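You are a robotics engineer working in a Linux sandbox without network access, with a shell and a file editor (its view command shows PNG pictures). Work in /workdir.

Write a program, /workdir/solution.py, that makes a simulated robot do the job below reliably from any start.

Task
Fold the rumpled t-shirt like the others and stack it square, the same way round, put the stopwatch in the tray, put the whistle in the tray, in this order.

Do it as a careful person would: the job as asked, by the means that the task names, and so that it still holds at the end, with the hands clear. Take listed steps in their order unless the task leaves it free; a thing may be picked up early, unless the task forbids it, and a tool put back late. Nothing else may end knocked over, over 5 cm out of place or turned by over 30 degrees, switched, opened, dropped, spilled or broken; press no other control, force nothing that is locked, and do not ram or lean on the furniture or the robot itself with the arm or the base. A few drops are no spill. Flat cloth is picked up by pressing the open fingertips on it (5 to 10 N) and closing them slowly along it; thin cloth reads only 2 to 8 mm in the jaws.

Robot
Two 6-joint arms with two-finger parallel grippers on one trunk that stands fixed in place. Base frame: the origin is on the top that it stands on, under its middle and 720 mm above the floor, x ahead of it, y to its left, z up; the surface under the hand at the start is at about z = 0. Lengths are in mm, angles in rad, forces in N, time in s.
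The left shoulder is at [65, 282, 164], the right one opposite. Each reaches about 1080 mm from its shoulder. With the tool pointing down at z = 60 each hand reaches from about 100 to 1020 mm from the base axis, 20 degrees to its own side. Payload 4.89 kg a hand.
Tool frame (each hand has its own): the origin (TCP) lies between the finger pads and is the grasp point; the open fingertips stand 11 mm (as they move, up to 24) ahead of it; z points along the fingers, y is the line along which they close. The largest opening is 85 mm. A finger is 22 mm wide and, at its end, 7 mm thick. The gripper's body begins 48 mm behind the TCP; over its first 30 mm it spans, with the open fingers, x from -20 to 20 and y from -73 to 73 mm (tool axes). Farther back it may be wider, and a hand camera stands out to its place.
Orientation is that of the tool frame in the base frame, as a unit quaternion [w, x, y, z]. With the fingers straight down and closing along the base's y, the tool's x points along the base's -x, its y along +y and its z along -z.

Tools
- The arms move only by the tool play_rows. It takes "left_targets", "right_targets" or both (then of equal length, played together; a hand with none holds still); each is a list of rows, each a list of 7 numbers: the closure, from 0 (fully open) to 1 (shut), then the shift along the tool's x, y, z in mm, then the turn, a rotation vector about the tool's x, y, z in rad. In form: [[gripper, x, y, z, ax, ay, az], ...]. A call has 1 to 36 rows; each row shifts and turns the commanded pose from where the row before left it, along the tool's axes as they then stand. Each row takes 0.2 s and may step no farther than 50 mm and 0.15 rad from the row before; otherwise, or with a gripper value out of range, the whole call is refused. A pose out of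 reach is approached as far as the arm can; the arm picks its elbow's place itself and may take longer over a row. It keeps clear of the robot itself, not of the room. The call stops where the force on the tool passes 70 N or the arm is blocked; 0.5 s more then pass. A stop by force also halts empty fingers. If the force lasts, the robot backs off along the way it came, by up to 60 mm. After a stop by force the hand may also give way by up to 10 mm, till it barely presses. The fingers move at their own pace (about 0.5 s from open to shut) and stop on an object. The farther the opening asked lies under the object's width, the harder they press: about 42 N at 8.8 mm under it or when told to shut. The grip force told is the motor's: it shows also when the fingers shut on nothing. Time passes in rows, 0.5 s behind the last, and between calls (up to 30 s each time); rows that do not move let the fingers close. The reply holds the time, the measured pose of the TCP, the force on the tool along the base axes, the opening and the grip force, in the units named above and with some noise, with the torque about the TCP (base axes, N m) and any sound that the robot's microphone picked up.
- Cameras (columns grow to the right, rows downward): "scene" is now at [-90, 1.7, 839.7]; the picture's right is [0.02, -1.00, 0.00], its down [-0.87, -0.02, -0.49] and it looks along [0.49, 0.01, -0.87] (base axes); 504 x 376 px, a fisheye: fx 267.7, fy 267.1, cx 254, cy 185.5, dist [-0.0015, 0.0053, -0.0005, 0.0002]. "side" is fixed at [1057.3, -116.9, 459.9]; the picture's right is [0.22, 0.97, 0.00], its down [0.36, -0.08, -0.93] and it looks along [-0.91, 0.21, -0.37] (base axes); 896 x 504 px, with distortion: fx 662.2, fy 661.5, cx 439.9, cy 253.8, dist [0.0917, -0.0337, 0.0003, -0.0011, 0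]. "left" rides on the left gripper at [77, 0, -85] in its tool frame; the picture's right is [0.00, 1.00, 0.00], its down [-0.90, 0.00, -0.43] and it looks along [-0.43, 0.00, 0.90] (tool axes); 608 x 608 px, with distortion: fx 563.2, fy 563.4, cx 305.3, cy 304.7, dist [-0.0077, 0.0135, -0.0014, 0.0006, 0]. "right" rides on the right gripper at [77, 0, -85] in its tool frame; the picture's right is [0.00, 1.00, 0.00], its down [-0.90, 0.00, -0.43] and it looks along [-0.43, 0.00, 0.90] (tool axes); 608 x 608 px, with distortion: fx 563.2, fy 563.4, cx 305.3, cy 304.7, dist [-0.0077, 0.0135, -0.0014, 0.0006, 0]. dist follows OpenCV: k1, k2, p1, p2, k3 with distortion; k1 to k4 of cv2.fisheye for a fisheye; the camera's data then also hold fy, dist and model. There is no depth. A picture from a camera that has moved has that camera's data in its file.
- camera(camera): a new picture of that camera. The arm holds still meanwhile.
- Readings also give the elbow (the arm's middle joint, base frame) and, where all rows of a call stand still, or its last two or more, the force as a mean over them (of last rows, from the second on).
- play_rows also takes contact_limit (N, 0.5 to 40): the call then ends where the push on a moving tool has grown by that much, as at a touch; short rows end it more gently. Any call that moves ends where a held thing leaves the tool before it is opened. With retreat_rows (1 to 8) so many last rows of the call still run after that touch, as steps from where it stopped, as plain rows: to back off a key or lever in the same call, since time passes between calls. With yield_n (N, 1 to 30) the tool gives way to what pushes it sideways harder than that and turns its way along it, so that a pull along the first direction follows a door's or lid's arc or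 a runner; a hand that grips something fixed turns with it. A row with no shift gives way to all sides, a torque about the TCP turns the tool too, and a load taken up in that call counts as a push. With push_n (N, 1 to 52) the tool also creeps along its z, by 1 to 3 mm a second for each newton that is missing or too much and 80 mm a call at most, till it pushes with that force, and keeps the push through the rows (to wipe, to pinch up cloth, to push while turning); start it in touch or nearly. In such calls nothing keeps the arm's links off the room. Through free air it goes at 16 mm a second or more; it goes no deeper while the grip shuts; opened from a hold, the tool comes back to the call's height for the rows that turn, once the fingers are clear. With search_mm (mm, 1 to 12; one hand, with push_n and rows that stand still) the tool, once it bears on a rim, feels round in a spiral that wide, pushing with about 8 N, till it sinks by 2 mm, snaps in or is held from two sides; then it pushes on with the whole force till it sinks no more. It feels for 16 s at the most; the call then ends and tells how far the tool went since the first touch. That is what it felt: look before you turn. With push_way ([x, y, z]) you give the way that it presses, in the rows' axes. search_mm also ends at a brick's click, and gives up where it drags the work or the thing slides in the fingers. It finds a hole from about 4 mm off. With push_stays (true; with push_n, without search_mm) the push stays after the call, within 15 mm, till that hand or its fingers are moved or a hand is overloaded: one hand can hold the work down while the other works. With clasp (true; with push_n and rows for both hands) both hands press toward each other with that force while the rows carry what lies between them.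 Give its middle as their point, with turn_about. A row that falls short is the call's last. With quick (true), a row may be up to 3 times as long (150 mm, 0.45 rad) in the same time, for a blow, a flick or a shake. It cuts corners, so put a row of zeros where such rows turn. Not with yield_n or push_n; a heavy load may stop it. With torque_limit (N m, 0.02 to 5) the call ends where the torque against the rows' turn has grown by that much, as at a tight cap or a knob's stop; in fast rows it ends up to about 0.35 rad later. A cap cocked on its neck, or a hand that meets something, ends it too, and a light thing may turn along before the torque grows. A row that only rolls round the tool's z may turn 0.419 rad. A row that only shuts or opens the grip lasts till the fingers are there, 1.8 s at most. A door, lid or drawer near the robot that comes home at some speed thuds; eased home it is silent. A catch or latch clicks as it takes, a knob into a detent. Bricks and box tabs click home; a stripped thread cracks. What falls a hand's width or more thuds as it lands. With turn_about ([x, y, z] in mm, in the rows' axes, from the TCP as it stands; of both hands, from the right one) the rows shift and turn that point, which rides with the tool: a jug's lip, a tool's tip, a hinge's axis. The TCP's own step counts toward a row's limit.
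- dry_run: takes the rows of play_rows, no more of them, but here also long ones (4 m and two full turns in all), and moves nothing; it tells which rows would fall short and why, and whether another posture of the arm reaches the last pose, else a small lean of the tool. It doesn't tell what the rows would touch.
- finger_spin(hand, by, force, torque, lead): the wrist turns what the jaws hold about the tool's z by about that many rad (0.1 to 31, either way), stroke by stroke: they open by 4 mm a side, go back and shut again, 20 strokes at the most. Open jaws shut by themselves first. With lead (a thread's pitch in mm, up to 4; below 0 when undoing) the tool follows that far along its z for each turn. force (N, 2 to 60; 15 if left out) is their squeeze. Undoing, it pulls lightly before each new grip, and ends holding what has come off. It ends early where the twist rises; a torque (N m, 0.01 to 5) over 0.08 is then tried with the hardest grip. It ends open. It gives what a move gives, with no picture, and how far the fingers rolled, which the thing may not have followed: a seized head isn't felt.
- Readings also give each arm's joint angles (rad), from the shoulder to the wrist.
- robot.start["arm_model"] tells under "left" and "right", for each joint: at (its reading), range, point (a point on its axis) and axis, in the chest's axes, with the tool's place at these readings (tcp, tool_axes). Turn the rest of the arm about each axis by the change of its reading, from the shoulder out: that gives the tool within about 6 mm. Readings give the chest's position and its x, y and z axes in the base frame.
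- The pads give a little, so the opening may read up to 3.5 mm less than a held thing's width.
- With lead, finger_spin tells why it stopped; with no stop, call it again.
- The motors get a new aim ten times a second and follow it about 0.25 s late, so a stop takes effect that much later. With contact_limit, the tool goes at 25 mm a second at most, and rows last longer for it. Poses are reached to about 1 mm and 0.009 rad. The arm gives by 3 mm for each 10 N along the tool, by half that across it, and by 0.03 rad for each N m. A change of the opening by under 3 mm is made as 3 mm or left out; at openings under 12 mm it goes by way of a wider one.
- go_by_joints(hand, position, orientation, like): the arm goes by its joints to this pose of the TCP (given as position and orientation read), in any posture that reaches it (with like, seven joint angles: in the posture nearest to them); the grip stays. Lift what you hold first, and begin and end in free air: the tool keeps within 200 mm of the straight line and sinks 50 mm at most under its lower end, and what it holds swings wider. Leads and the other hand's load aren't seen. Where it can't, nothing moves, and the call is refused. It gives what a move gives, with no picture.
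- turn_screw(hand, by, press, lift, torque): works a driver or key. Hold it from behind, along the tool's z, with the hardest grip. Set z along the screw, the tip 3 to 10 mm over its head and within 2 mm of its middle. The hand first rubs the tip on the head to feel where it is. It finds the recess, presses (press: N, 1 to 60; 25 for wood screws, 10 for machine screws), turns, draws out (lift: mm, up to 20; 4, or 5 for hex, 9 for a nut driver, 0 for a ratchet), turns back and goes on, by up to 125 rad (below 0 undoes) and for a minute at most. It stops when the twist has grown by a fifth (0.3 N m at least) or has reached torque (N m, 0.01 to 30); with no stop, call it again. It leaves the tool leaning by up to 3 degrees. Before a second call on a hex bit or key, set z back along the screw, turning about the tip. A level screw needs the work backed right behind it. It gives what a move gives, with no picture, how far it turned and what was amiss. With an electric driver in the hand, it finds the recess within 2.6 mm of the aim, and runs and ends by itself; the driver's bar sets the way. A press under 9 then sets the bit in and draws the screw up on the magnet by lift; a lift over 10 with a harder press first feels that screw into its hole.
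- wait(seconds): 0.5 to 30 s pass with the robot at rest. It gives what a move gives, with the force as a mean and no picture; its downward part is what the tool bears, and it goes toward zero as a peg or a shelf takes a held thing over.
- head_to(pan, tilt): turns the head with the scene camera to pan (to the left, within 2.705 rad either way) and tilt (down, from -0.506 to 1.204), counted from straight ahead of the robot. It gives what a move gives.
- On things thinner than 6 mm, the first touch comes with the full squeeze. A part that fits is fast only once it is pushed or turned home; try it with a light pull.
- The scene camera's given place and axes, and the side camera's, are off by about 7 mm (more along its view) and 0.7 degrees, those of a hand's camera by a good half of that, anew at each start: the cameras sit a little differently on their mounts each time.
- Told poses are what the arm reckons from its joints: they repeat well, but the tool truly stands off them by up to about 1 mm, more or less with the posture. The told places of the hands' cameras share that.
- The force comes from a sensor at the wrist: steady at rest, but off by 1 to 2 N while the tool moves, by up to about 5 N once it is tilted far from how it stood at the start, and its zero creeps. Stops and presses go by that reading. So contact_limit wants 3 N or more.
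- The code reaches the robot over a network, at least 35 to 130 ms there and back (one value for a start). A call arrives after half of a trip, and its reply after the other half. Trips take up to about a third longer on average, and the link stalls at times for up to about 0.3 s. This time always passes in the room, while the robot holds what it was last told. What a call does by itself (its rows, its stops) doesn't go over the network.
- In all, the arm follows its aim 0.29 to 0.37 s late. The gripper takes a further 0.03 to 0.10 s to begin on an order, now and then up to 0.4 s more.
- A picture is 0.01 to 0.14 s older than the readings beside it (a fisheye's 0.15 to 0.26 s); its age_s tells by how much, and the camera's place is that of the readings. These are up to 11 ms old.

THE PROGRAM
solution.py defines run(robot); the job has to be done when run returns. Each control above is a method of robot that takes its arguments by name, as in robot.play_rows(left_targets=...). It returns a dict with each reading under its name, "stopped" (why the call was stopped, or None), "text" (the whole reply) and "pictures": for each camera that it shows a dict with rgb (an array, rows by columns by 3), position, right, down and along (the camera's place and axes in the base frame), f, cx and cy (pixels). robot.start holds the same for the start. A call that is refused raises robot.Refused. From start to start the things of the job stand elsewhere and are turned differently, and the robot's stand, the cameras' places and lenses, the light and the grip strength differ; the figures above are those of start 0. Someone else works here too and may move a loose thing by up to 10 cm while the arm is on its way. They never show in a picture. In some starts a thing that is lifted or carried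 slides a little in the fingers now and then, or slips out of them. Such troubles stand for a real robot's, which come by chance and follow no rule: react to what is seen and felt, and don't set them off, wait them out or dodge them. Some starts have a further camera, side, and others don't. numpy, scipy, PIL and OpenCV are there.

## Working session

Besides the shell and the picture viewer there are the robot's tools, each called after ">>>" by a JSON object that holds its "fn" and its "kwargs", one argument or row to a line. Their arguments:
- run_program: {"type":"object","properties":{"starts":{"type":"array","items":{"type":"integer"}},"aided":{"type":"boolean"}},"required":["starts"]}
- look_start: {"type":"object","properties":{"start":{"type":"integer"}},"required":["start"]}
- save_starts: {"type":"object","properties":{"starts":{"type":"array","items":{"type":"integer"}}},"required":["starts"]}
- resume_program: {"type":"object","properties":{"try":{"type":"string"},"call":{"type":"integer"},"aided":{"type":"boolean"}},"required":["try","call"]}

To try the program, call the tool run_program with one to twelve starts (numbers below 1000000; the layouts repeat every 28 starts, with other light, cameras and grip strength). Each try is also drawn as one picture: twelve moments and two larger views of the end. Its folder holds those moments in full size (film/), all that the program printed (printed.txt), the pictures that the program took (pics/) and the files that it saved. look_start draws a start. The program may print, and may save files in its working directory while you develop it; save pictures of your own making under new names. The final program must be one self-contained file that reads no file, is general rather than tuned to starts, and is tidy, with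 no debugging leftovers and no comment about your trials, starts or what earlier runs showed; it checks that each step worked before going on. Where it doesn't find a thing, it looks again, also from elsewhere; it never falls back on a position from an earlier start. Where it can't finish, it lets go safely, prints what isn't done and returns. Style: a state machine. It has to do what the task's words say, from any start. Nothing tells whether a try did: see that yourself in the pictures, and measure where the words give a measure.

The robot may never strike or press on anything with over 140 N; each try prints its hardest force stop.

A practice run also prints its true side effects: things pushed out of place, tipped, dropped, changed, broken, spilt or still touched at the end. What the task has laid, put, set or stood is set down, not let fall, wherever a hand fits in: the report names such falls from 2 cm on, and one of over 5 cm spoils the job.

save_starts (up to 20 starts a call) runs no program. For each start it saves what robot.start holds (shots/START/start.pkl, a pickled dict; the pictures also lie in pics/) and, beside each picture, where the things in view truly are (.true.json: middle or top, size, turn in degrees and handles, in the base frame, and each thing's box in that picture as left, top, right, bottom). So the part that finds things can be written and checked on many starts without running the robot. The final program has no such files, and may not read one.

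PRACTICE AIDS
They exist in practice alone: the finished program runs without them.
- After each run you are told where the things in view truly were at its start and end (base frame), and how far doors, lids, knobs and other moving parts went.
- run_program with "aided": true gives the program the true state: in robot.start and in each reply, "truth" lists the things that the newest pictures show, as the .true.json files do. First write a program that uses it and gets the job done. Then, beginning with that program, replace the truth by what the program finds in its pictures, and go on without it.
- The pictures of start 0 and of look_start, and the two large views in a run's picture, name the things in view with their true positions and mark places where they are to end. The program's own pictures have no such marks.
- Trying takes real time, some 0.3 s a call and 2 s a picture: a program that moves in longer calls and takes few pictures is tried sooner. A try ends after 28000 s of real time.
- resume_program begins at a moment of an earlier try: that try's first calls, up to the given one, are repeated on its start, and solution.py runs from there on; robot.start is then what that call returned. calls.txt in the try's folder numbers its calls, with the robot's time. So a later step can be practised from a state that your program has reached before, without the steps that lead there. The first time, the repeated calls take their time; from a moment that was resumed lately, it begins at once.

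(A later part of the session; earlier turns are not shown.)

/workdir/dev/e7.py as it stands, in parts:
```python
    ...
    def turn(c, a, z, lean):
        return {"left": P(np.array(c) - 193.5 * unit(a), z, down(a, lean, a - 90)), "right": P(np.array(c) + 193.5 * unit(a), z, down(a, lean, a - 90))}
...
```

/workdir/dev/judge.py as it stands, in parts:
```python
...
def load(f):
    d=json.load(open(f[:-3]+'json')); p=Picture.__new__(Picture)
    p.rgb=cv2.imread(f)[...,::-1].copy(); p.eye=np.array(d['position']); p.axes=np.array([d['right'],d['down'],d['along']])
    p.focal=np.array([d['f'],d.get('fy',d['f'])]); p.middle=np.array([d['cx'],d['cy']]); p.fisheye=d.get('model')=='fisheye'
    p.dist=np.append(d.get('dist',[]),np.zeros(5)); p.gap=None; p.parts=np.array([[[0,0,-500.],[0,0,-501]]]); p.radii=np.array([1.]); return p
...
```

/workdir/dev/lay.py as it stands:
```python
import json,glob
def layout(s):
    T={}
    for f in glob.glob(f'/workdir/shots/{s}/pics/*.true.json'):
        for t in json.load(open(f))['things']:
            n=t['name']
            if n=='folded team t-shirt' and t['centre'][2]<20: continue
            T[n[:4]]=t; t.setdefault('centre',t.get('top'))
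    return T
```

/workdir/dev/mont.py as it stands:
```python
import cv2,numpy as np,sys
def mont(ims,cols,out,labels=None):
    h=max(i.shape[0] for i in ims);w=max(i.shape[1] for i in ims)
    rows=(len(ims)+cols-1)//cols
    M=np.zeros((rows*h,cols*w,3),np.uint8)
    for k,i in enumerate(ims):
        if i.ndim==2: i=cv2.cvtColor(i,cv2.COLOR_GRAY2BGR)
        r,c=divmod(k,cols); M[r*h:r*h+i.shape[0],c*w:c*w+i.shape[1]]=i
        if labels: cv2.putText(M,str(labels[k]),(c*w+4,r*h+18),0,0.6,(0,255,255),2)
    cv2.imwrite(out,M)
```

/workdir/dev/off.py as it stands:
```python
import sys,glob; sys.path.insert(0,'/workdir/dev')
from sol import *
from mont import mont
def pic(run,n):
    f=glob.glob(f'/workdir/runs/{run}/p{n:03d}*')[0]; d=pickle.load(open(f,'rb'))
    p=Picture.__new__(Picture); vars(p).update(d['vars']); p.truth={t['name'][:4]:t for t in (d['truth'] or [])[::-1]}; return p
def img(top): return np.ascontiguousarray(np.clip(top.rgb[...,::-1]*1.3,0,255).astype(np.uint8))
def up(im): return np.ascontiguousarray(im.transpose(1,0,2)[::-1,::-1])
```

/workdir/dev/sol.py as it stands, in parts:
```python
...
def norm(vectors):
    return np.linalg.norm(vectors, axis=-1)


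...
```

View /workdir/v/a.png

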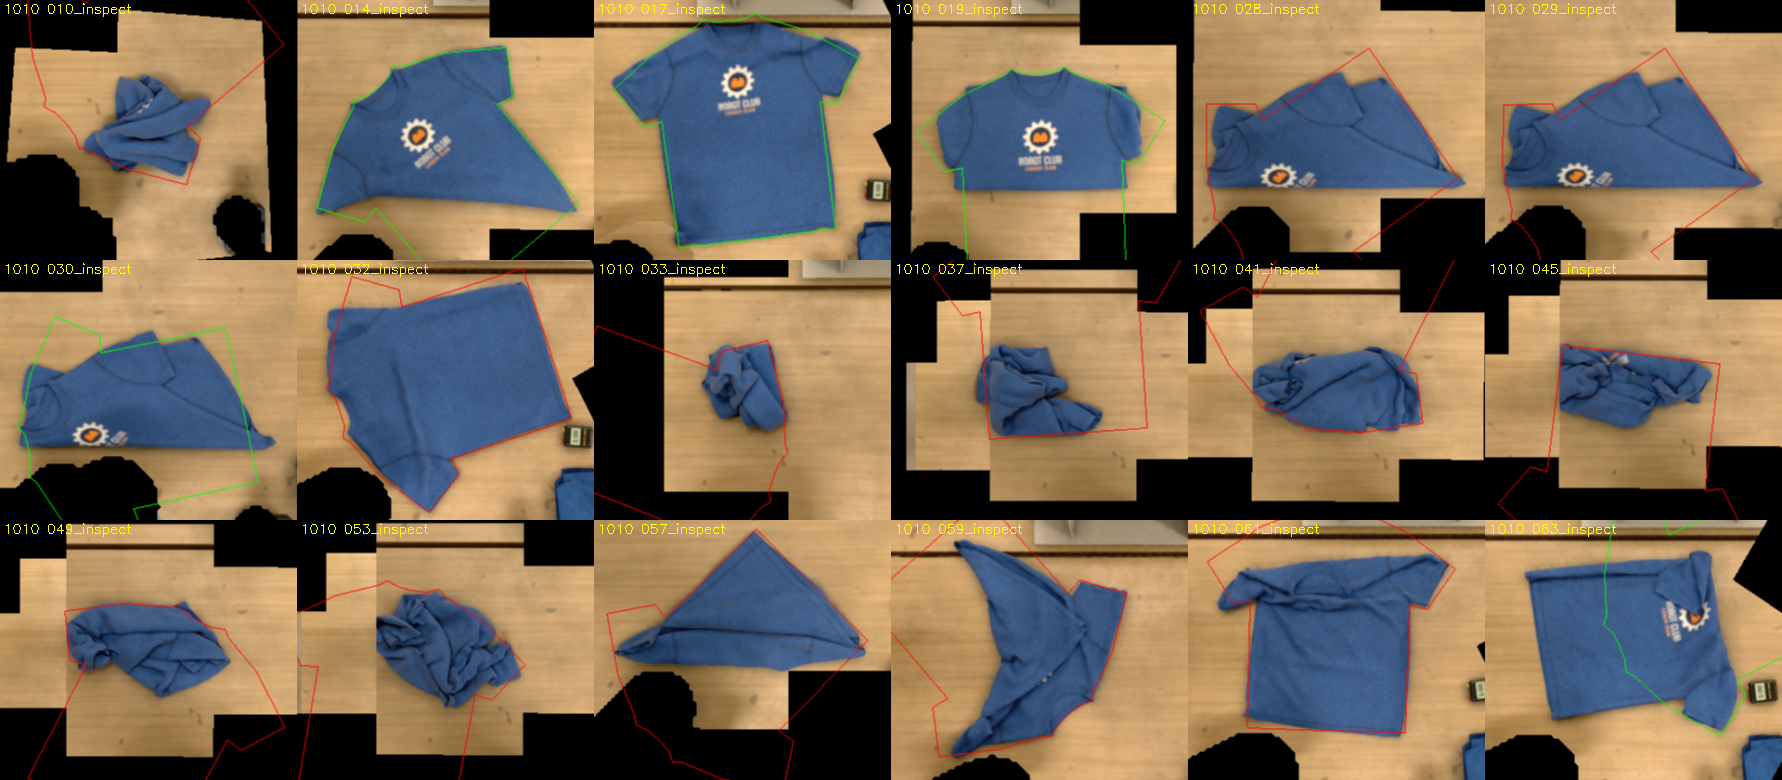

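```bash
cd /workdir; python3 dev/st.py 047; cp v/a.png v/b.png; python3 dev/v.py 047 'p*stack_*pkl' 330 1010; python3 dev/m.py 047 | cut -c1-200; grep -h "STACK" runs/047*/log.txt; sed -n '/STATE stack/,/STATE check/p' runs/047_start1010/log.txt | cut -c1-190
```

```text
8
47_start310 ['-1'] corners [[-110, -98], [-98, 109], [113, -108], [122, 86]] neck [-114, 2] hem [[-109, -63], [-103, 27]] mid [9, -4] z 78.0 est [0, -2] -2.0 {}
47_start324 ['-1'] corners [[-115, -96], [-95, 108], [116, -107], [131, 76]] neck [-112, -1] hem [[-111, -45], [-91, 10]] mid [11, -3] z 76.0 est [1, 0] -1.8 {}
47_start338 ['-1'] corners [[-109, -96], [-95, 111], [122, -100], [135, 80]] neck [-116, 10] hem [[-85, -24], [-88, 29]] mid [11, 1] z 73.0 est [1, 0] -2.0 {}
47_start352 ['-1'] corners [[-110, -103], [-102, 104], [121, -101], [134, 80]] neck [-117, -8] hem [[-87, -30], [-81, 19]] mid [9, -1] z 73.0 est [-1, 1] -0.6 {}
47_start366 ['-1'] corners [[-115, -96], [-98, 109], [115, -102], [125, 91]] neck [-117, 0] hem [[-101, -50], [-92, 15]] mid [8, -1] z 70.0 est [1, 1] -2.0 {}
47_start380 ['-1'] corners [[-104, -101], [-93, 110], [122, -101], [130, 87]] neck [-112, 1] hem [[-92, -28], [-69, 15]] mid [16, -1] z 77.0 est [0, -1] -2.2 {}
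47_start394 ['-1'] corners [[-110, -99], [-95, 104], [118, -107], [136, 70]] neck [-109, 3] hem [[-108, -48], [-93, 10]] mid [12, -5] z 77.0 est [-1, 0] -2.0 {}
7_start1010 ['-1'] corners [[-101, -97], [-105, 106], [197, -22], [181, 101]] neck [-116, -8] hem [[101, 19], [180, -33]] mid [55, 9] z 83.0 est [2, -1] -2.0 {}
  STACK [-132.0, -108.0] [190.0, 104.0] logo [14.4, 0.0] -1.14 fill 0.72 creases 0.0
  STACK [-126.0, -108.0] [124.0, 106.0] logo [15.75, 3.75] -3.95 fill 0.81 creases 0.01
  STACK [-125.94, -107.14] [125.42, 102.78] logo [11.22, 2.18] -5.69 fill 0.81 creases 0.01
  STACK [-126.0, -102.0] [132.0, 106.0] logo [15.33, 3.78] -6.49 fill 0.8 creases 0.01
  STACK [-126.09, -105.64] [124.88, 106.0] logo [8.77, 1.36] -6.18 fill 0.81 creases 0.01
  STACK [-128.0, -108.0] [122.0, 104.0] logo [13.43, 0.0] -5.3 fill 0.8 creases 0.01
  STACK [-123.17, -107.07] [130.71, 106.39] logo [15.14, -2.93] -5.32 fill 0.8 creases 0.0
  STACK [-122.0, -108.0] [132.0, 106.0] logo [19.75, 2.25] -2.89 fill 0.81 creases 0.01
STATE stack 139.8
  rows 12 t 143.5 | l [85.0, -152.0, 406.0] [-0.5, 0.4, -0.4] 85.1 | r [318.0, -201.0, 482.0] [0.7, 0.1, -0.2] 25.6
  picture 20 left
  rows 23 t 149.3 | l [79.0, -164.0, 335.0] [1.6, 0.8, 0.5] 85.1 | r [319.0, -200.0, 482.0] [0.7, 0.7, 0.1] 25.6
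  picture 21 left
  found pile [62.0, -194.0] 180.0 242.0 220.0
  plan (('left', 1), ('right', 0)) spare 7.05 cost 25.29
  plan (('right', 1), ('left', 1)) spare 11.5 cost 16.24
  stack from [[269.92, 305.55, 0.0], [468.71, 307.78, 0.0]] side -1
  routes [-21.0, -60.0, -79.0, 3.0] 27
  rows 27 t 160.2 | l [478.0, 309.0, 84.0] [0.5, 0.1, 0.3] 41.9 | r [274.0, 304.0, 84.0] [0.8, -0.5, 0.3] 41.6
  rows 4 t 161.7 | l [479.0, 309.0, 27.0] [-2.0, 0.4, 10.4] 42.4 | r [274.0, 304.0, 28.0] [-0.4, -1.1, 6.4] 41.6
  rows 8 t 165.1 | l [479.0, 308.0, 30.0] [1.1, -0.1, 3.3] 2.4 | r [275.0, 304.0, 30.0] [1.0, -0.3, 1.8] 4.0
  rows 28 t 171.4 | l [157.0, -122.0, 450.0] [0.0, 1.7, -0.1] 2.4 | r [-47.0, -137.0, 451.0] [0.7, 0.3, -0.2] 4.0
  picture 22 side
  T hang hem apart 159.63 [[-23, -74, 216], [-89, -105, 74], [90, -139, 74], [62, -99, 278]] [186.0, -128.0, 347.0] 441.0 [[-101.0, -100.0, 92.0], [-109.0, -195.0, 153.0], [202.0, -135.0, 28
  rows 12 t 174.6 | l [156.0, -305.0, 297.0] [-0.2, 1.4, 0.1] 2.4 | r [-52.0, -314.0, 299.0] [1.6, 1.3, 0.6] 4.0
  rows 13 t 178.1 | l [156.0, -92.0, 81.0] [-0.1, 1.2, 1.2] 2.4 | r [-57.0, -100.0, 85.0] [1.5, 0.7, 1.3] 3.5
  rows 6 t 180.1 | l [156.0, -61.0, 146.0] [1.0, 1.7, 0.7] 26.4 | r [-57.0, -81.0, 149.0] [-0.2, 0.9, 1.3] 25.6
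STATE pat_down 180.1
  plan (('left', 0),) spare 32.26 cost 2.11
  plan (('right', 1),) spare 26.0 cost 0.61
  rows 12 t 183.3 | l [156.0, -61.0, 146.0] [1.1, 1.8, 0.8] 26.4 | r [-28.0, -116.0, 137.0] [0.4, 1.3, 0.3] 25.6
  rows 2 t 186.5 | r [-28.0, -116.0, 74.0] [-0.2, -0.1, 3.8] 23.7
  rows 2 t 187.6 | r [-29.0, -116.0, 152.0] [0.4, 0.0, -0.3] 23.7
  plan (('left', 0),) spare 21.67 cost 2.75
  plan (('right', 1),) spare 14.03 cost 2.45
  rows 5 t 189.4 | l [156.0, -61.0, 146.0] [1.0, 1.5, 0.9] 26.4 | r [-28.0, -260.0, 138.0] [-0.3, -0.2, 1.6] 23.7
  rows 2 t 193.0 | r [-28.0, -260.0, 76.0] [0.4, -1.0, 5.9] 23.7
  TROUBLE stopped in row 2 (right hand): the force on the tool changed by as much as was asked; the commanded pose now lies on the row's line, as far along as the tool got
  rows 2 t 194.1 | r [-28.0, -260.0, 150.0] [0.4, -0.7, 0.2] 23.7
STATE check_stack 194.1
```

View /workdir/v/b.png

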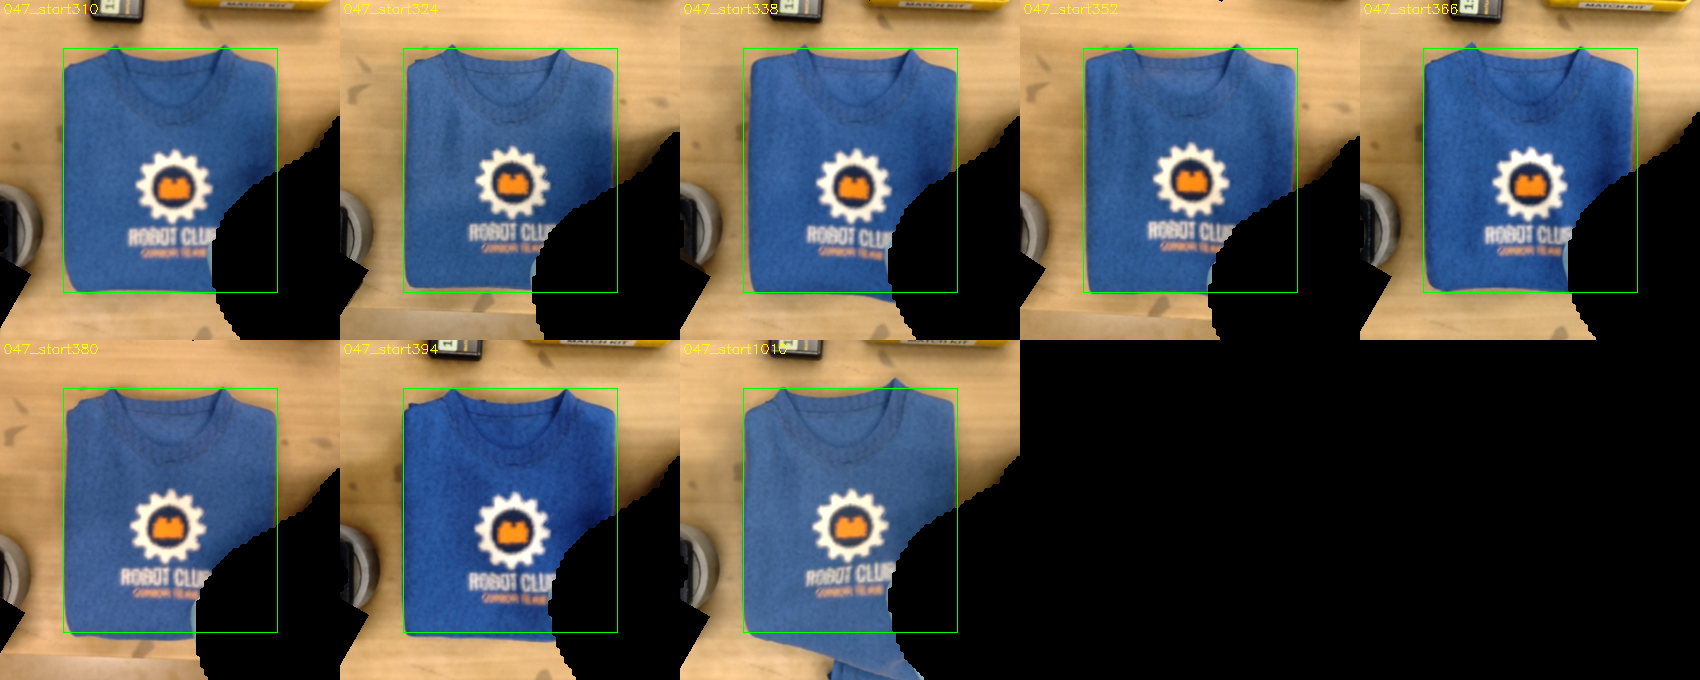

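View /workdir/v/a.png

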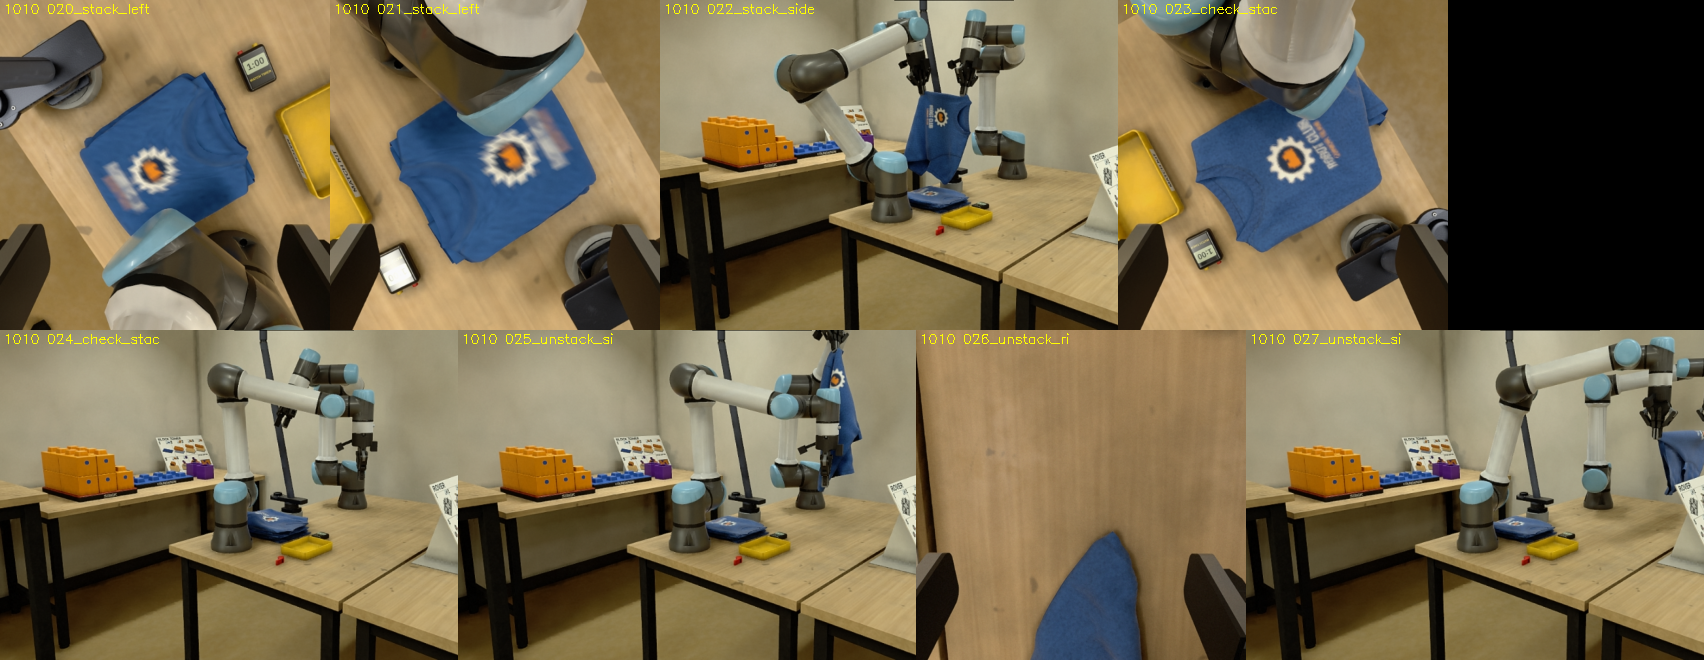

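```bash
cd /workdir; cat > dev/pin.py <<'E'
import glob,re,sys,json,numpy as np
for d in sorted(sum([glob.glob(f'/workdir/runs/{r}_*') for r in sys.argv[1].split(',')],[])):
    try: log=open(d+'/log.txt').read()
    except: continue
    for m in re.finditer(r'halved (\[.*?\]) (\[.*?\]) turn[^\n]*\n  T halved hem apart \S+ (\[\[.*?\]\]).*?stack from (\[\[.*?\]\]) side (\S+)(.*?)T hang hem apart \S+ (\[\[.*?\]\])',log,re.S):
        tops,folds,K,P=(np.array(json.loads(m.group(i))) for i in (1,2,3,4)); H=np.array(json.loads(m.group(7)))
        rows=re.findall(r'rows (\d+) t \S+ \| l (\[.*?\]) (\[.*?\]) (\S+) \| r (\[.*?\]) (\[.*?\]) (\S+)',m.group(6))
        mid=K[:2,:2].mean(0); c=np.argmin(np.linalg.norm(P[:,:2]-mid,axis=1)); u=K[0,:2]-K[1,:2]; u=u/np.linalg.norm(u); n=np.array([-u[1],u[0]]); n*=np.sign((P[1-c,:2]-mid)@n)
        r=rows[-2]; l=np.linalg.norm(np.array(json.loads(r[1]))[:2]-P[c,:2])<60
        g=lambda r,k:(r[3] if l==k else r[6]); f=lambda r,k:json.loads(r[2] if l==k else r[5])[2]
        print(d[14:],'fold',round(folds.mean()),'inside hem',round((P[c,:2]-mid)@n),'F',f(rows[-3],1),f(rows[-3],0),'open',g(r,1),g(r,0),'hang',g(rows[-1],1),g(rows[-1],0),'hem z',sorted(H[:2,2].tolist()))
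E
python3 dev/pin.py 034,035,036,037,038,047
```

```text
034_start100 fold 257 inside hem 20 F 9.9 8.1 open 8.4 8.4 hang 5.3 5.3 hem z [173, 357]
034_start104 fold 256 inside hem 14 F 7.8 10.6 open 7.2 7.2 hang 7.2 6.9 hem z [154, 373]
034_start105 fold 256 inside hem 5 F 10.1 6.9 open 7.2 5.3 hang 4.3 4.3 hem z [142, 381]
034_start108 fold 254 inside hem 27 F 6.6 7.6 open 4.8 8.1 hang 4.8 6.9 hem z [158, 375]
034_start85 fold 255 inside hem 20 F 6.5 9.1 open 5.7 6.9 hang 5.7 6.3 hem z [145, 388]
034_start86 fold 258 inside hem 29 F 7.1 7.7 open 4.5 4.8 hang 4.5 4.8 hem z [159, 376]
034_start87 fold 257 inside hem 24 F 7.4 7.1 open 6.4 8.4 hang 6.0 7.6 hem z [142, 406]
034_start91 fold 257 inside hem 19 F 9.3 8.6 open 8.8 5.6 hang 5.2 5.6 hem z [151, 386]
034_start92 fold 260 inside hem 14 F 8.8 10.0 open 6.4 6.0 hang 6.4 4.4 hem z [143, 383]
034_start95 fold 265 inside hem 9 F 9.2 5.8 open 6.5 5.3 hang 6.5 4.9 hem z [166, 352]
034_start96 fold 255 inside hem 28 F 7.3 8.1 open 6.7 7.2 hang 6.7 5.1 hem z [137, 400]
034_start98 fold 258 inside hem 7 F 8.3 11.0 open 5.2 3.9 hang 5.2 3.6 hem z [172, 369]
035_start114 fold 261 inside hem -6 F 9.1 6.7 open 8.0 6.6 hang 7.7 6.3 hem z [160, 362]
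035_start116 fold 259 inside hem 11 F 5.6 7.7 open 7.2 3.6 hang 7.2 3.2 hem z [157, 376]
035_start117 fold 258 inside hem 6 F 6.8 8.5 open 7.2 6.4 hang 7.2 4.0 hem z [162, 371]
035_start118 fold 254 inside hem 16 F 5.9 8.7 open 7.3 6.8 hang 4.3 6.5 hem z [146, 386]
035_start121 fold 259 inside hem 6 F 6.3 5.2 open 5.2 6.8 hang 5.2 6.5 hem z [152, 377]
035_start122 fold 261 inside hem -22 F 5.9 6.0 open 5.8 6.5 hang 5.0 6.1 hem z [154, 390]
035_start125 fold 259 inside hem 14 F 6.4 6.7 open 7.9 6.8 hang 4.7 6.1 hem z [154, 377]
035_start127 fold 262 inside hem 17 F 9.6 9.4 open 7.2 6.7 hang 6.4 6.1 hem z [156, 377]
035_start128 fold 251 inside hem 10 F 8.2 6.9 open 7.2 8.0 hang 4.4 7.2 hem z [162, 393]
035_start129 fold 246 inside hem 18 F 8.6 5.4 open 8.4 5.6 hang 7.6 5.3 hem z [126, 412]
035_start142 fold 256 inside hem 15 F 7.3 7.3 open 7.1 5.2 hang 7.1 5.2 hem z [152, 373]
035_start156 fold 257 inside hem 12 F 7.5 6.1 open 8.0 7.2 hang 5.2 4.4 hem z [170, 385]
036_start152 fold 260 inside hem 7 F 6.5 8.6 open 8.1 8.1 hang 7.5 7.2 hem z [141, 389]
036_start157 fold 252 inside hem 24 F 8.4 7.7 open 4.0 7.6 hang 3.6 6.5 hem z [149, 390]
036_start159 fold 260 inside hem 16 F 6.9 8.7 open 6.9 7.2 hang 6.0 6.3 hem z [154, 380]
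036_start161 fold 257 inside hem 7 F 9.7 6.1 open 6.8 7.2 hang 6.8 4.4 hem z [155, 383]
036_start163 fold 260 inside hem 0 F 7.7 8.9 open 4.3 7.3 hang 4.1 4.3 hem z [152, 372]
036_start164 fold 264 inside hem 3 F 5.2 7.9 open 8.4 7.6 hang 5.6 6.4 hem z [153, 374]
036_start165 fold 253 inside hem 26 F 8.0 6.2 open 4.4 3.5 hang 4.0 3.5 hem z [154, 385]
036_start167 fold 256 inside hem 16 F 6.1 9.3 open 8.1 5.9 hang 4.7 5.6 hem z [161, 365]
036_start168 fold 252 inside hem 21 F 7.7 7.1 open 4.1 8.4 hang 4.1 5.2 hem z [153, 387]
036_start180 fold 255 inside hem 5 F 9.0 8.7 open 6.8 7.9 hang 6.8 4.8 hem z [135, 412]
036_start185 fold 256 inside hem -15 F 8.0 6.6 open 6.8 6.5 hang 6.8 5.9 hem z [108, 416]
036_start185 fold 264 inside hem -11 F 9.6 6.1 open 7.2 5.2 hang 6.8 4.9 hem z [147, 388]
036_start189 fold 263 inside hem 4 F 8.8 7.3 open 8.4 4.0 hang 7.6 4.0 hem z [151, 378]
037_start200 fold 265 inside hem -1 F 6.3 4.4 open 7.3 7.3 hang 7.3 6.3 hem z [170, 360]
037_start205 fold 257 inside hem 14 F 5.8 9.6 open 8.0 8.0 hang 7.2 7.6 hem z [162, 381]
037_start208 fold 252 inside hem 29 F 5.2 9.4 open 5.0 5.9 hang 5.0 5.3 hem z [141, 416]
037_start213 fold 250 inside hem 29 F 7.0 7.1 open 4.1 7.1 hang 4.1 6.1 hem z [167, 382]
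037_start215 fold 260 inside hem 5 F 5.2 7.8 open 5.2 7.6 hang 5.2 7.2 hem z [165, 357]
037_start217 fold 252 inside hem 20 F 7.2 8.6 open 7.6 8.1 hang 4.8 4.4 hem z [147, 383]
037_start219 fold 259 inside hem 13 F 7.1 7.0 open 6.9 4.8 hang 6.3 3.9 hem z [157, 363]
037_start220 fold 255 inside hem 21 F 7.7 9.5 open 8.3 8.8 hang 5.6 4.5 hem z [156, 363]
037_start222 fold 262 inside hem 11 F 7.8 5.7 open 6.0 6.4 hang 5.6 5.6 hem z [148, 390]Traceback (most recent call last):
  File "/workdir/dev/pin.py", line 6, in <module>
    tops,folds,K,P=(np.array(json.loads(m.group(i))) for i in (1,2,3,4)); H=np.array(json.loads(m.group(7)))
    ^^^^^^^^^^^^^^
  File "/workdir/dev/pin.py", line 6, in <genexpr>
    tops,folds,K,P=(np.array(json.loads(m.group(i))) for i in (1,2,3,4)); H=np.array(json.loads(m.group(7)))
                             ~~~~~~~~~~^^^^^^^^^^^^
    return _default_decoder.decode(s)
           ~~~~~~~~~~~~~~~~~~~~~~~^^^
    raise JSONDecodeError("Extra data", s, end)
json.decoder.JSONDecodeError: Extra data: line 1 column 37 (char 36)
```

```bash
cd /workdir; sed -i 's/r.halved (\\\[\.\*?\\\]) (\\\[\.\*?\\\]) turn/r'"'"'halved (\\[[^]]*\\]) (\\[[^]]*\\]) turn/' dev/pin.py; python3 dev/pin.py 037,038,047 | tail -23; echo; for s in 1010 310 338; do echo $s; grep -h "rows 8 \|rows 9 \|rows 10 " runs/047_start$s/log.txt | head -12 | cut -c1-150; done; grep "T halved" runs/047_start{1010,310}/log.txt | cut -c1-150
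```

```text
037_start236 fold 252 inside hem 27 F 6.6 6.8 open 6.0 8.1 hang 3.9 6.9 hem z [146, 387]
037_start241 fold 262 inside hem 2 F 7.5 6.2 open 7.7 4.1 hang 7.1 3.6 hem z [166, 371]
037_start247 fold 257 inside hem 12 F 8.4 9.2 open 8.0 7.6 hang 5.2 4.0 hem z [151, 376]
038_start252 fold 258 inside hem 19 F 6.3 8.8 open 4.8 5.7 hang 4.8 4.8 hem z [157, 387]
038_start253 fold 257 inside hem 12 F 7.3 10.3 open 8.0 8.4 hang 7.6 8.0 hem z [146, 382]
038_start254 fold 259 inside hem 12 F 11.2 9.9 open 7.6 6.4 hang 6.7 3.6 hem z [147, 391]
038_start255 fold 261 inside hem 8 F 8.4 5.2 open 7.1 5.1 hang 7.1 3.7 hem z [159, 375]
038_start257 fold 256 inside hem 12 F 6.4 7.5 open 5.9 5.6 hang 5.9 5.3 hem z [161, 373]
038_start258 fold 256 inside hem -10 F 6.0 5.3 open 8.3 8.3 hang 5.6 7.7 hem z [157, 389]
038_start259 fold 260 inside hem 12 F 8.6 9.5 open 6.1 6.5 hang 6.1 6.1 hem z [150, 388]
038_start262 fold 256 inside hem 18 F 9.3 8.1 open 7.9 7.6 hang 7.6 4.3 hem z [141, 374]
038_start263 fold 256 inside hem 17 F 7.1 8.9 open 8.3 5.8 hang 7.6 5.0 hem z [155, 381]
038_start266 fold 262 inside hem 15 F 5.7 7.2 open 6.5 5.7 hang 6.5 5.7 hem z [155, 376]
038_start268 fold 255 inside hem 6 F 3.8 6.8 open 4.0 5.9 hang 4.0 5.5 hem z [166, 391]
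038_start270 fold 259 inside hem 18 F 8.3 9.0 open 7.5 7.5 hang 6.9 6.9 hem z [154, 373]
047_start1010 fold 265 inside hem -2 F 10.4 6.4 open 2.4 4.0 hang 2.4 4.0 hem z [74, 216]
047_start310 fold 255 inside hem 13 F 10.0 10.4 open 5.3 4.0 hang 5.3 4.0 hem z [158, 388]
047_start324 fold 252 inside hem 14 F 12.1 7.3 open 6.8 8.4 hang 6.8 7.2 hem z [146, 381]
047_start338 fold 255 inside hem 0 F 6.3 7.1 open 4.3 8.1 hang 4.3 7.5 hem z [156, 361]
047_start352 fold 258 inside hem -2 F 8.6 10.7 open 6.3 6.7 hang 4.0 6.3 hem z [156, 358]
047_start366 fold 255 inside hem 12 F 8.0 8.4 open 8.1 6.5 hang 7.5 5.7 hem z [147, 382]
047_start380 fold 256 inside hem -6 F 7.9 6.6 open 6.8 7.6 hang 4.0 6.8 hem z [167, 364]
047_start394 fold 261 inside hem 11 F 7.1 5.7 open 5.6 6.0 hang 5.6 6.0 hem z [144, 386]

1010
  rows 9 t 29.0 | l [234.0, 144.0, 414.0] [0.4, 0.7, 0.1] 85.1 | r [538.0, -381.0, 257.0] [-0.1, 0.6, 0.5] 85.1
  rows 10 t 41.0 | l [162.0, 303.0, 27.0] [-1.2, 0.0, -0.5] 2.9
  rows 9 t 63.3 | r [383.0, 80.0, 25.0] [0.3, 0.1, 0.4] 2.9
  rows 8 t 95.9 | l [280.0, 469.0, 29.0] [-0.3, -0.1, 0.5] 2.9 | r [524.0, 186.0, 26.0] [0.4, 0.3, 1.6] 3.2
  rows 8 t 127.4 | l [364.0, 305.0, 27.0] [0.4, 0.9, 1.7] 4.0 | r [402.0, 5.0, 28.0] [0.3, 1.0, 0.8] 4.0
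  rows 9 t 139.8 | l [385.0, 157.0, 446.0] [-0.8, 0.5, -0.8] 85.1 | r [460.0, -157.0, 259.0] [-0.4, 1.0, 0.3] 25.6
  rows 8 t 165.1 | l [479.0, 308.0, 30.0] [1.1, -0.1, 3.3] 2.4 | r [275.0, 304.0, 30.0] [1.0, -0.3, 1.8] 4.0
  rows 10 t 212.8 | l [145.0, -113.0, 72.0] [0.1, 1.2, 1.1] 3.2
  rows 9 t 226.3 | l [404.0, 516.0, 196.0] [0.7, 1.2, -0.3] 2.9 | r [376.0, 71.0, 277.0] [0.6, -0.2, 0.9] 85.1
  rows 9 t 235.9 | r [368.0, 146.0, 25.0] [0.4, 1.0, 1.0] 3.2
  rows 8 t 268.0 | l [301.0, 205.0, 536.0] [-1.2, -0.4, -0.5] 85.1 | r [496.0, -618.0, 256.0] [0.6, 0.4, 0.4] 25.9
  rows 8 t 295.1 | l [32.0, 264.0, 27.0] [-0.2, -0.1, -0.8] 0.0 | r [193.0, -25.0, 28.0] [0.3, 0.7, 0.6] 6.7
310
  rows 10 t 42.0 | l [165.0, 300.0, 28.0] [0.3, -0.1, 0.5] 3.6
  rows 9 t 64.6 | r [400.0, 122.0, 27.0] [0.4, 0.2, 0.7] 2.6
  rows 8 t 97.8 | l [270.0, 460.0, 28.0] [0.2, -1.3, 0.8] 3.3 | r [503.0, 186.0, 27.0] [0.4, 0.2, 0.3] 3.3
  rows 10 t 118.8 | l [173.0, 266.0, 246.0] [-0.1, -0.6, 0.5] 85.1 | r [232.0, 18.0, 721.0] [0.0, 0.6, -0.8] 85.1
  rows 8 t 134.6 | l [358.0, 316.0, 27.0] [-0.2, -0.1, 1.1] 3.6 | r [404.0, 19.0, 27.0] [0.2, 0.1, 0.7] 3.3
  rows 9 t 147.5 | l [384.0, 158.0, 446.0] [-0.1, -0.2, 0.7] 85.1 | r [461.0, -156.0, 257.0] [-0.1, -0.4, -0.7] 26.4
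  rows 8 t 183.3 | l [475.0, 301.0, 29.0] [-1.1, -1.3, 4.7] 5.3 | r [281.0, 304.0, 29.0] [0.3, -0.2, 4.2] 4.0
  rows 8 t 199.0 | l [157.0, -60.0, 145.0] [-1.5, -0.1, -0.1] 26.1 | r [-42.0, -84.0, 146.0] [0.1, -0.3, -1.0] 26.1
  rows 8 t 244.0 | r [306.0, -258.0, 72.0] [0.2, 0.4, -0.5] 45.9
  rows 10 t 274.1 | r [312.0, -332.0, 76.0] [1.1, -1.6, -0.7] 21.4
  rows 9 t 285.8 | l [514.0, 263.0, 258.0] [-0.6, -0.4, 0.5] 85.1 | r [499.0, -614.0, 256.0] [0.0, -0.2, -0.4] 85.1
338
  rows 8 t 18.7 | l [86.0, -98.0, 395.0] [-1.2, 0.4, -0.1] 85.3 | r [319.0, -201.0, 481.0] [-1.0, -0.5, -0.6] 85.3
  rows 10 t 27.6 | l [182.0, 143.0, 339.0] [0.6, -0.5, -0.5] 85.3 | r [538.0, -381.0, 258.0] [-0.6, 0.0, 0.6] 85.3
  rows 10 t 35.7 | l [164.0, 297.0, 28.0] [-0.2, 0.2, -0.3] 4.1
  rows 9 t 57.2 | r [404.0, 99.0, 26.0] [0.0, -0.1, 0.9] 2.3
  rows 8 t 89.8 | l [276.0, 461.0, 29.0] [0.4, 0.3, 1.5] 3.2 | r [514.0, 188.0, 27.0] [-0.8, 0.3, -0.4] 4.3
  rows 8 t 121.4 | l [361.0, 315.0, 27.0] [0.3, -0.3, 1.0] 3.5 | r [408.0, 18.0, 28.0] [-0.8, 0.2, 0.6] 3.5
  rows 9 t 134.1 | l [384.0, 157.0, 445.0] [0.3, -0.1, -0.9] 85.3 | r [461.0, -157.0, 258.0] [-0.9, -0.1, 0.0] 25.5
  rows 8 t 165.2 | l [470.0, 293.0, 30.0] [-0.8, 0.8, 0.6] 4.3 | r [276.0, 292.0, 29.0] [-0.6, 0.2, 2.9] 8.1
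  rows 8 t 215.3 | l [538.0, 380.0, 257.0] [0.0, -0.6, -0.1] 85.3 | r [261.0, -104.0, 153.0] [0.4, -0.2, -0.4] 85.3
  rows 8 t 224.4 | r [304.0, -256.0, 74.0] [-0.4, -0.5, -0.5] 46.1
  rows 8 t 239.4 | l [538.0, 380.0, 257.0] [0.1, -0.5, 0.0] 85.3 | r [315.0, -403.0, 129.0] [-0.2, -0.8, 0.1] 85.3
  rows 10 t 255.8 | r [298.0, -333.0, 76.0] [-0.4, -0.9, 0.4] 21.5
runs/047_start1010/log.txt:  T halved hem apart 339.19 [[466, 354, 2], [473, 15, 11], [375, -1, 1], [368, 380, 1]] [498.0, 202.0, 2.0] 31.0 [[260.0, 3
runs/047_start310/log.txt:  T halved hem apart 322.43 [[482, 359, 2], [475, 37, 17], [367, 1, 1], [381, 390, 1]] [493.0, 196.0, 4.0] 33.0 [[261.0, 375
```

```bash
cd /workdir; python3 - <<'E'
import pickle,glob,cv2,numpy as np,sys
sys.path.insert(0,'dev')
from mont import mont
ims=[]
for f in sorted(glob.glob('runs/047*/p*_stack_side.pkl')):
    if 'check' in f: continue
    im=pickle.load(open(f,'rb'))['vars']['rgb'][...,::-1]
    im=cv2.resize(im[60:360,280:580],(520,520),interpolation=cv2.INTER_CUBIC); im=np.clip(im*1.5,0,255).astype(np.uint8); cv2.putText(im,f[5:19],(3,15),0,.5,(0,255,255)); ims.append(im)
mont(ims[:6],3,'v/a.png')
E
```

```text
(no output)
```

View /workdir/v/a.png

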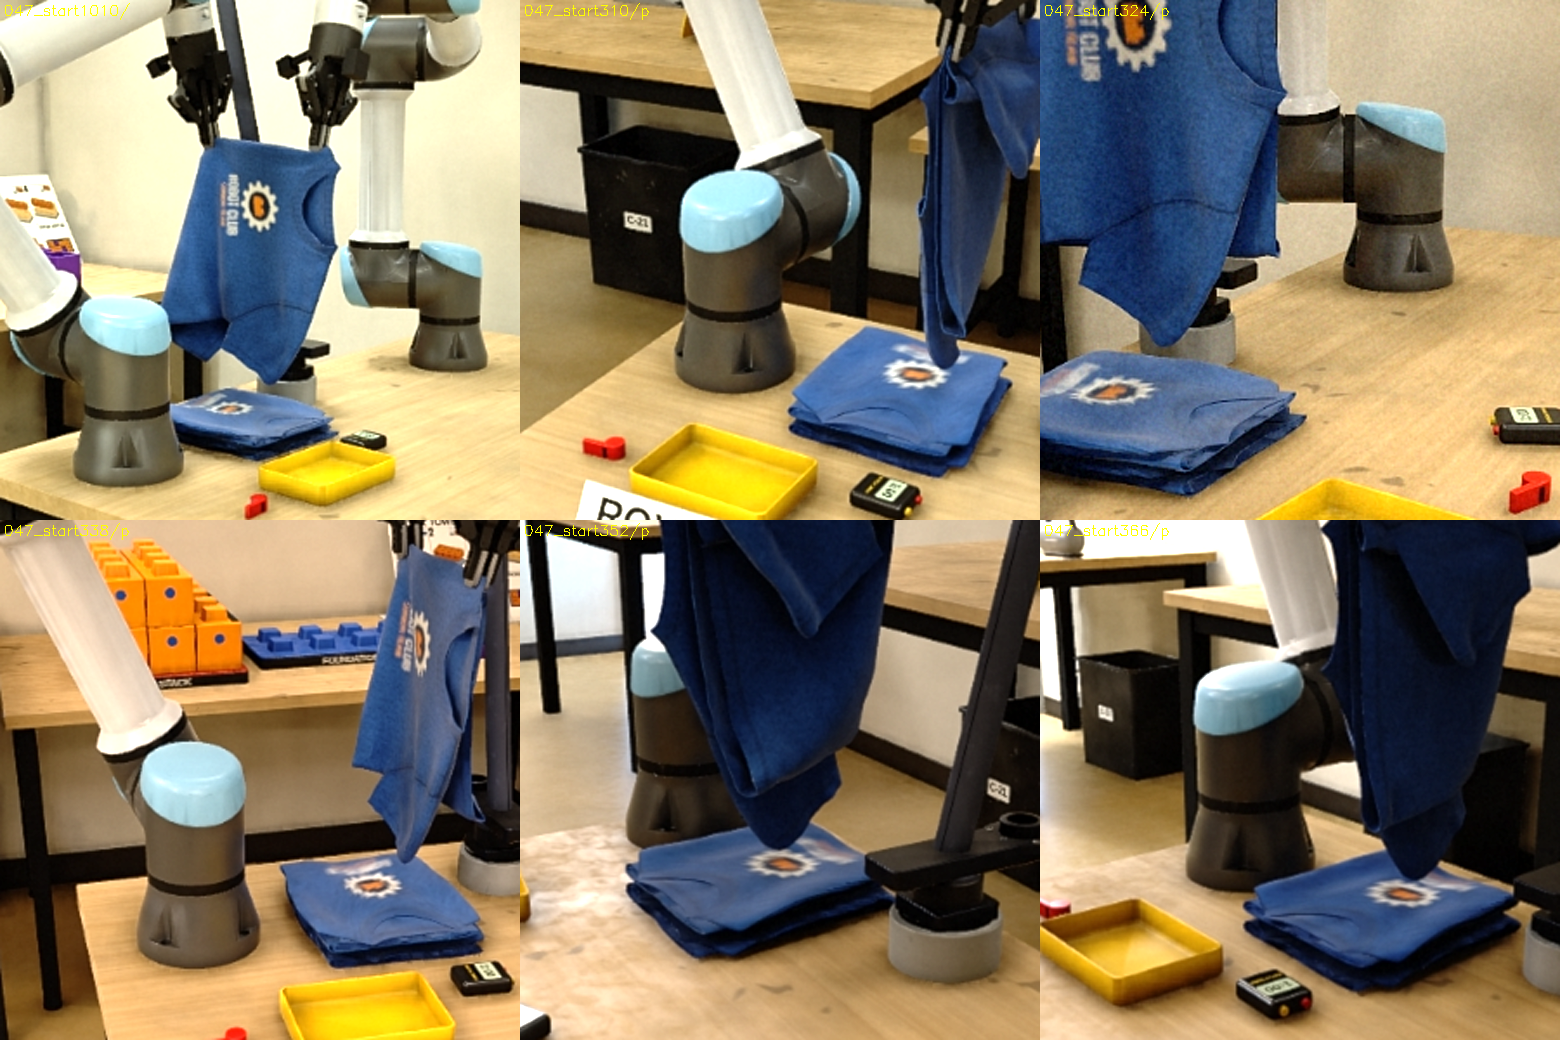

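```bash
cd /workdir; awk '/STATE hang_out 375/,/STATE inspect 587/' runs/047_start1010/log.txt | grep "STATE hang\|rows 10 \|T tail\|SETBACK" | cut -c1-175; X0=200 X1=896 python3 dev/v.py 047 'p0[3-5]*hang_out*pkl' 270 1010
```

```text
STATE hang_out 375.9
  rows 10 t 387.9 | l [330.0, 306.0, 28.0] [-0.9, 1.0, 2.7] 7.7
  T tail hem apart 111.58 [[410, 455, 2], [418, 528, 86], [371, 577, 11], [332, 357, 1]] [428.0, 448.0, 6.0] 219.0 [[300.0, 421.0, 8.0], [342.0, 346.0, 7.0], [485.0, 521.0, 67
SETBACK the shirt didn't hang by a corner
STATE hang_out 409.7
  rows 10 t 419.3 | l [337.0, 361.0, 28.0] [0.6, 1.6, 0.2] 5.1
  T tail hem apart 234.74 [[392, 474, 1], [326, 249, 12], [386, 241, 4], [404, 509, 179]] [409.0, 436.0, 8.0] 201.0 [[338.0, 513.0, 5.0], [329.0, 230.0, 12.0], [470.0, 275.0, 
SETBACK the shirt didn't hang by a corner
STATE hang_out 442.4
  rows 10 t 456.3 | l [379.0, 239.0, 27.0] [0.1, 0.9, 1.2] 5.1
  T tail hem apart 192.97 [[359, 374, 22], [387, 510, 156], [405, 525, 176], [345, 306, 7]] [400.0, 411.0, 21.0] 196.0 [[342.0, 287.0, 10.0], [406.0, 267.0, 21.0], [457.0, 539
SETBACK the shirt didn't hang by a corner
STATE hang_out 478.7
  rows 10 t 487.7 | l [399.0, 275.0, 26.0] [0.0, 0.8, 1.0] 4.5
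  T tail hem apart 47.48 [[404, 269, 20], [371, 240, 2], [364, 253, 21], [392, 508, 153]] [361.0, 494.0, 53.0] 206.0 [[361.0, 544.0, 85.0], [362.0, 236.0, 2.0], [488.0, 331.0,
SETBACK the shirt didn't hang by a corner
STATE hang_out 509.9
  rows 10 t 520.3 | l [363.0, 252.0, 26.0] [0.5, 1.0, 1.1] 4.0
  T tail hem apart 195.66 [[410, 415, 2], [406, 510, 173], [405, 519, 197], [330, 290, 10]] [308.0, 447.0, 44.0] 205.0 [[257.0, 425.0, 35.0], [329.0, 276.0, 10.0], [465.0, 369
SETBACK the shirt didn't hang by a corner
STATE hang_out 542.4
  rows 10 t 553.1 | l [333.0, 290.0, 26.0] [0.6, 1.6, 1.2] 3.5
  T tail hem apart 95.39 [[416, 264, 29], [383, 177, 8], [354, 158, 13], [406, 519, 186]] [328.0, 417.0, 18.0] 191.0 [[374.0, 537.0, 123.0], [354.0, 158.0, 13.0], [415.0, 198.
13
```

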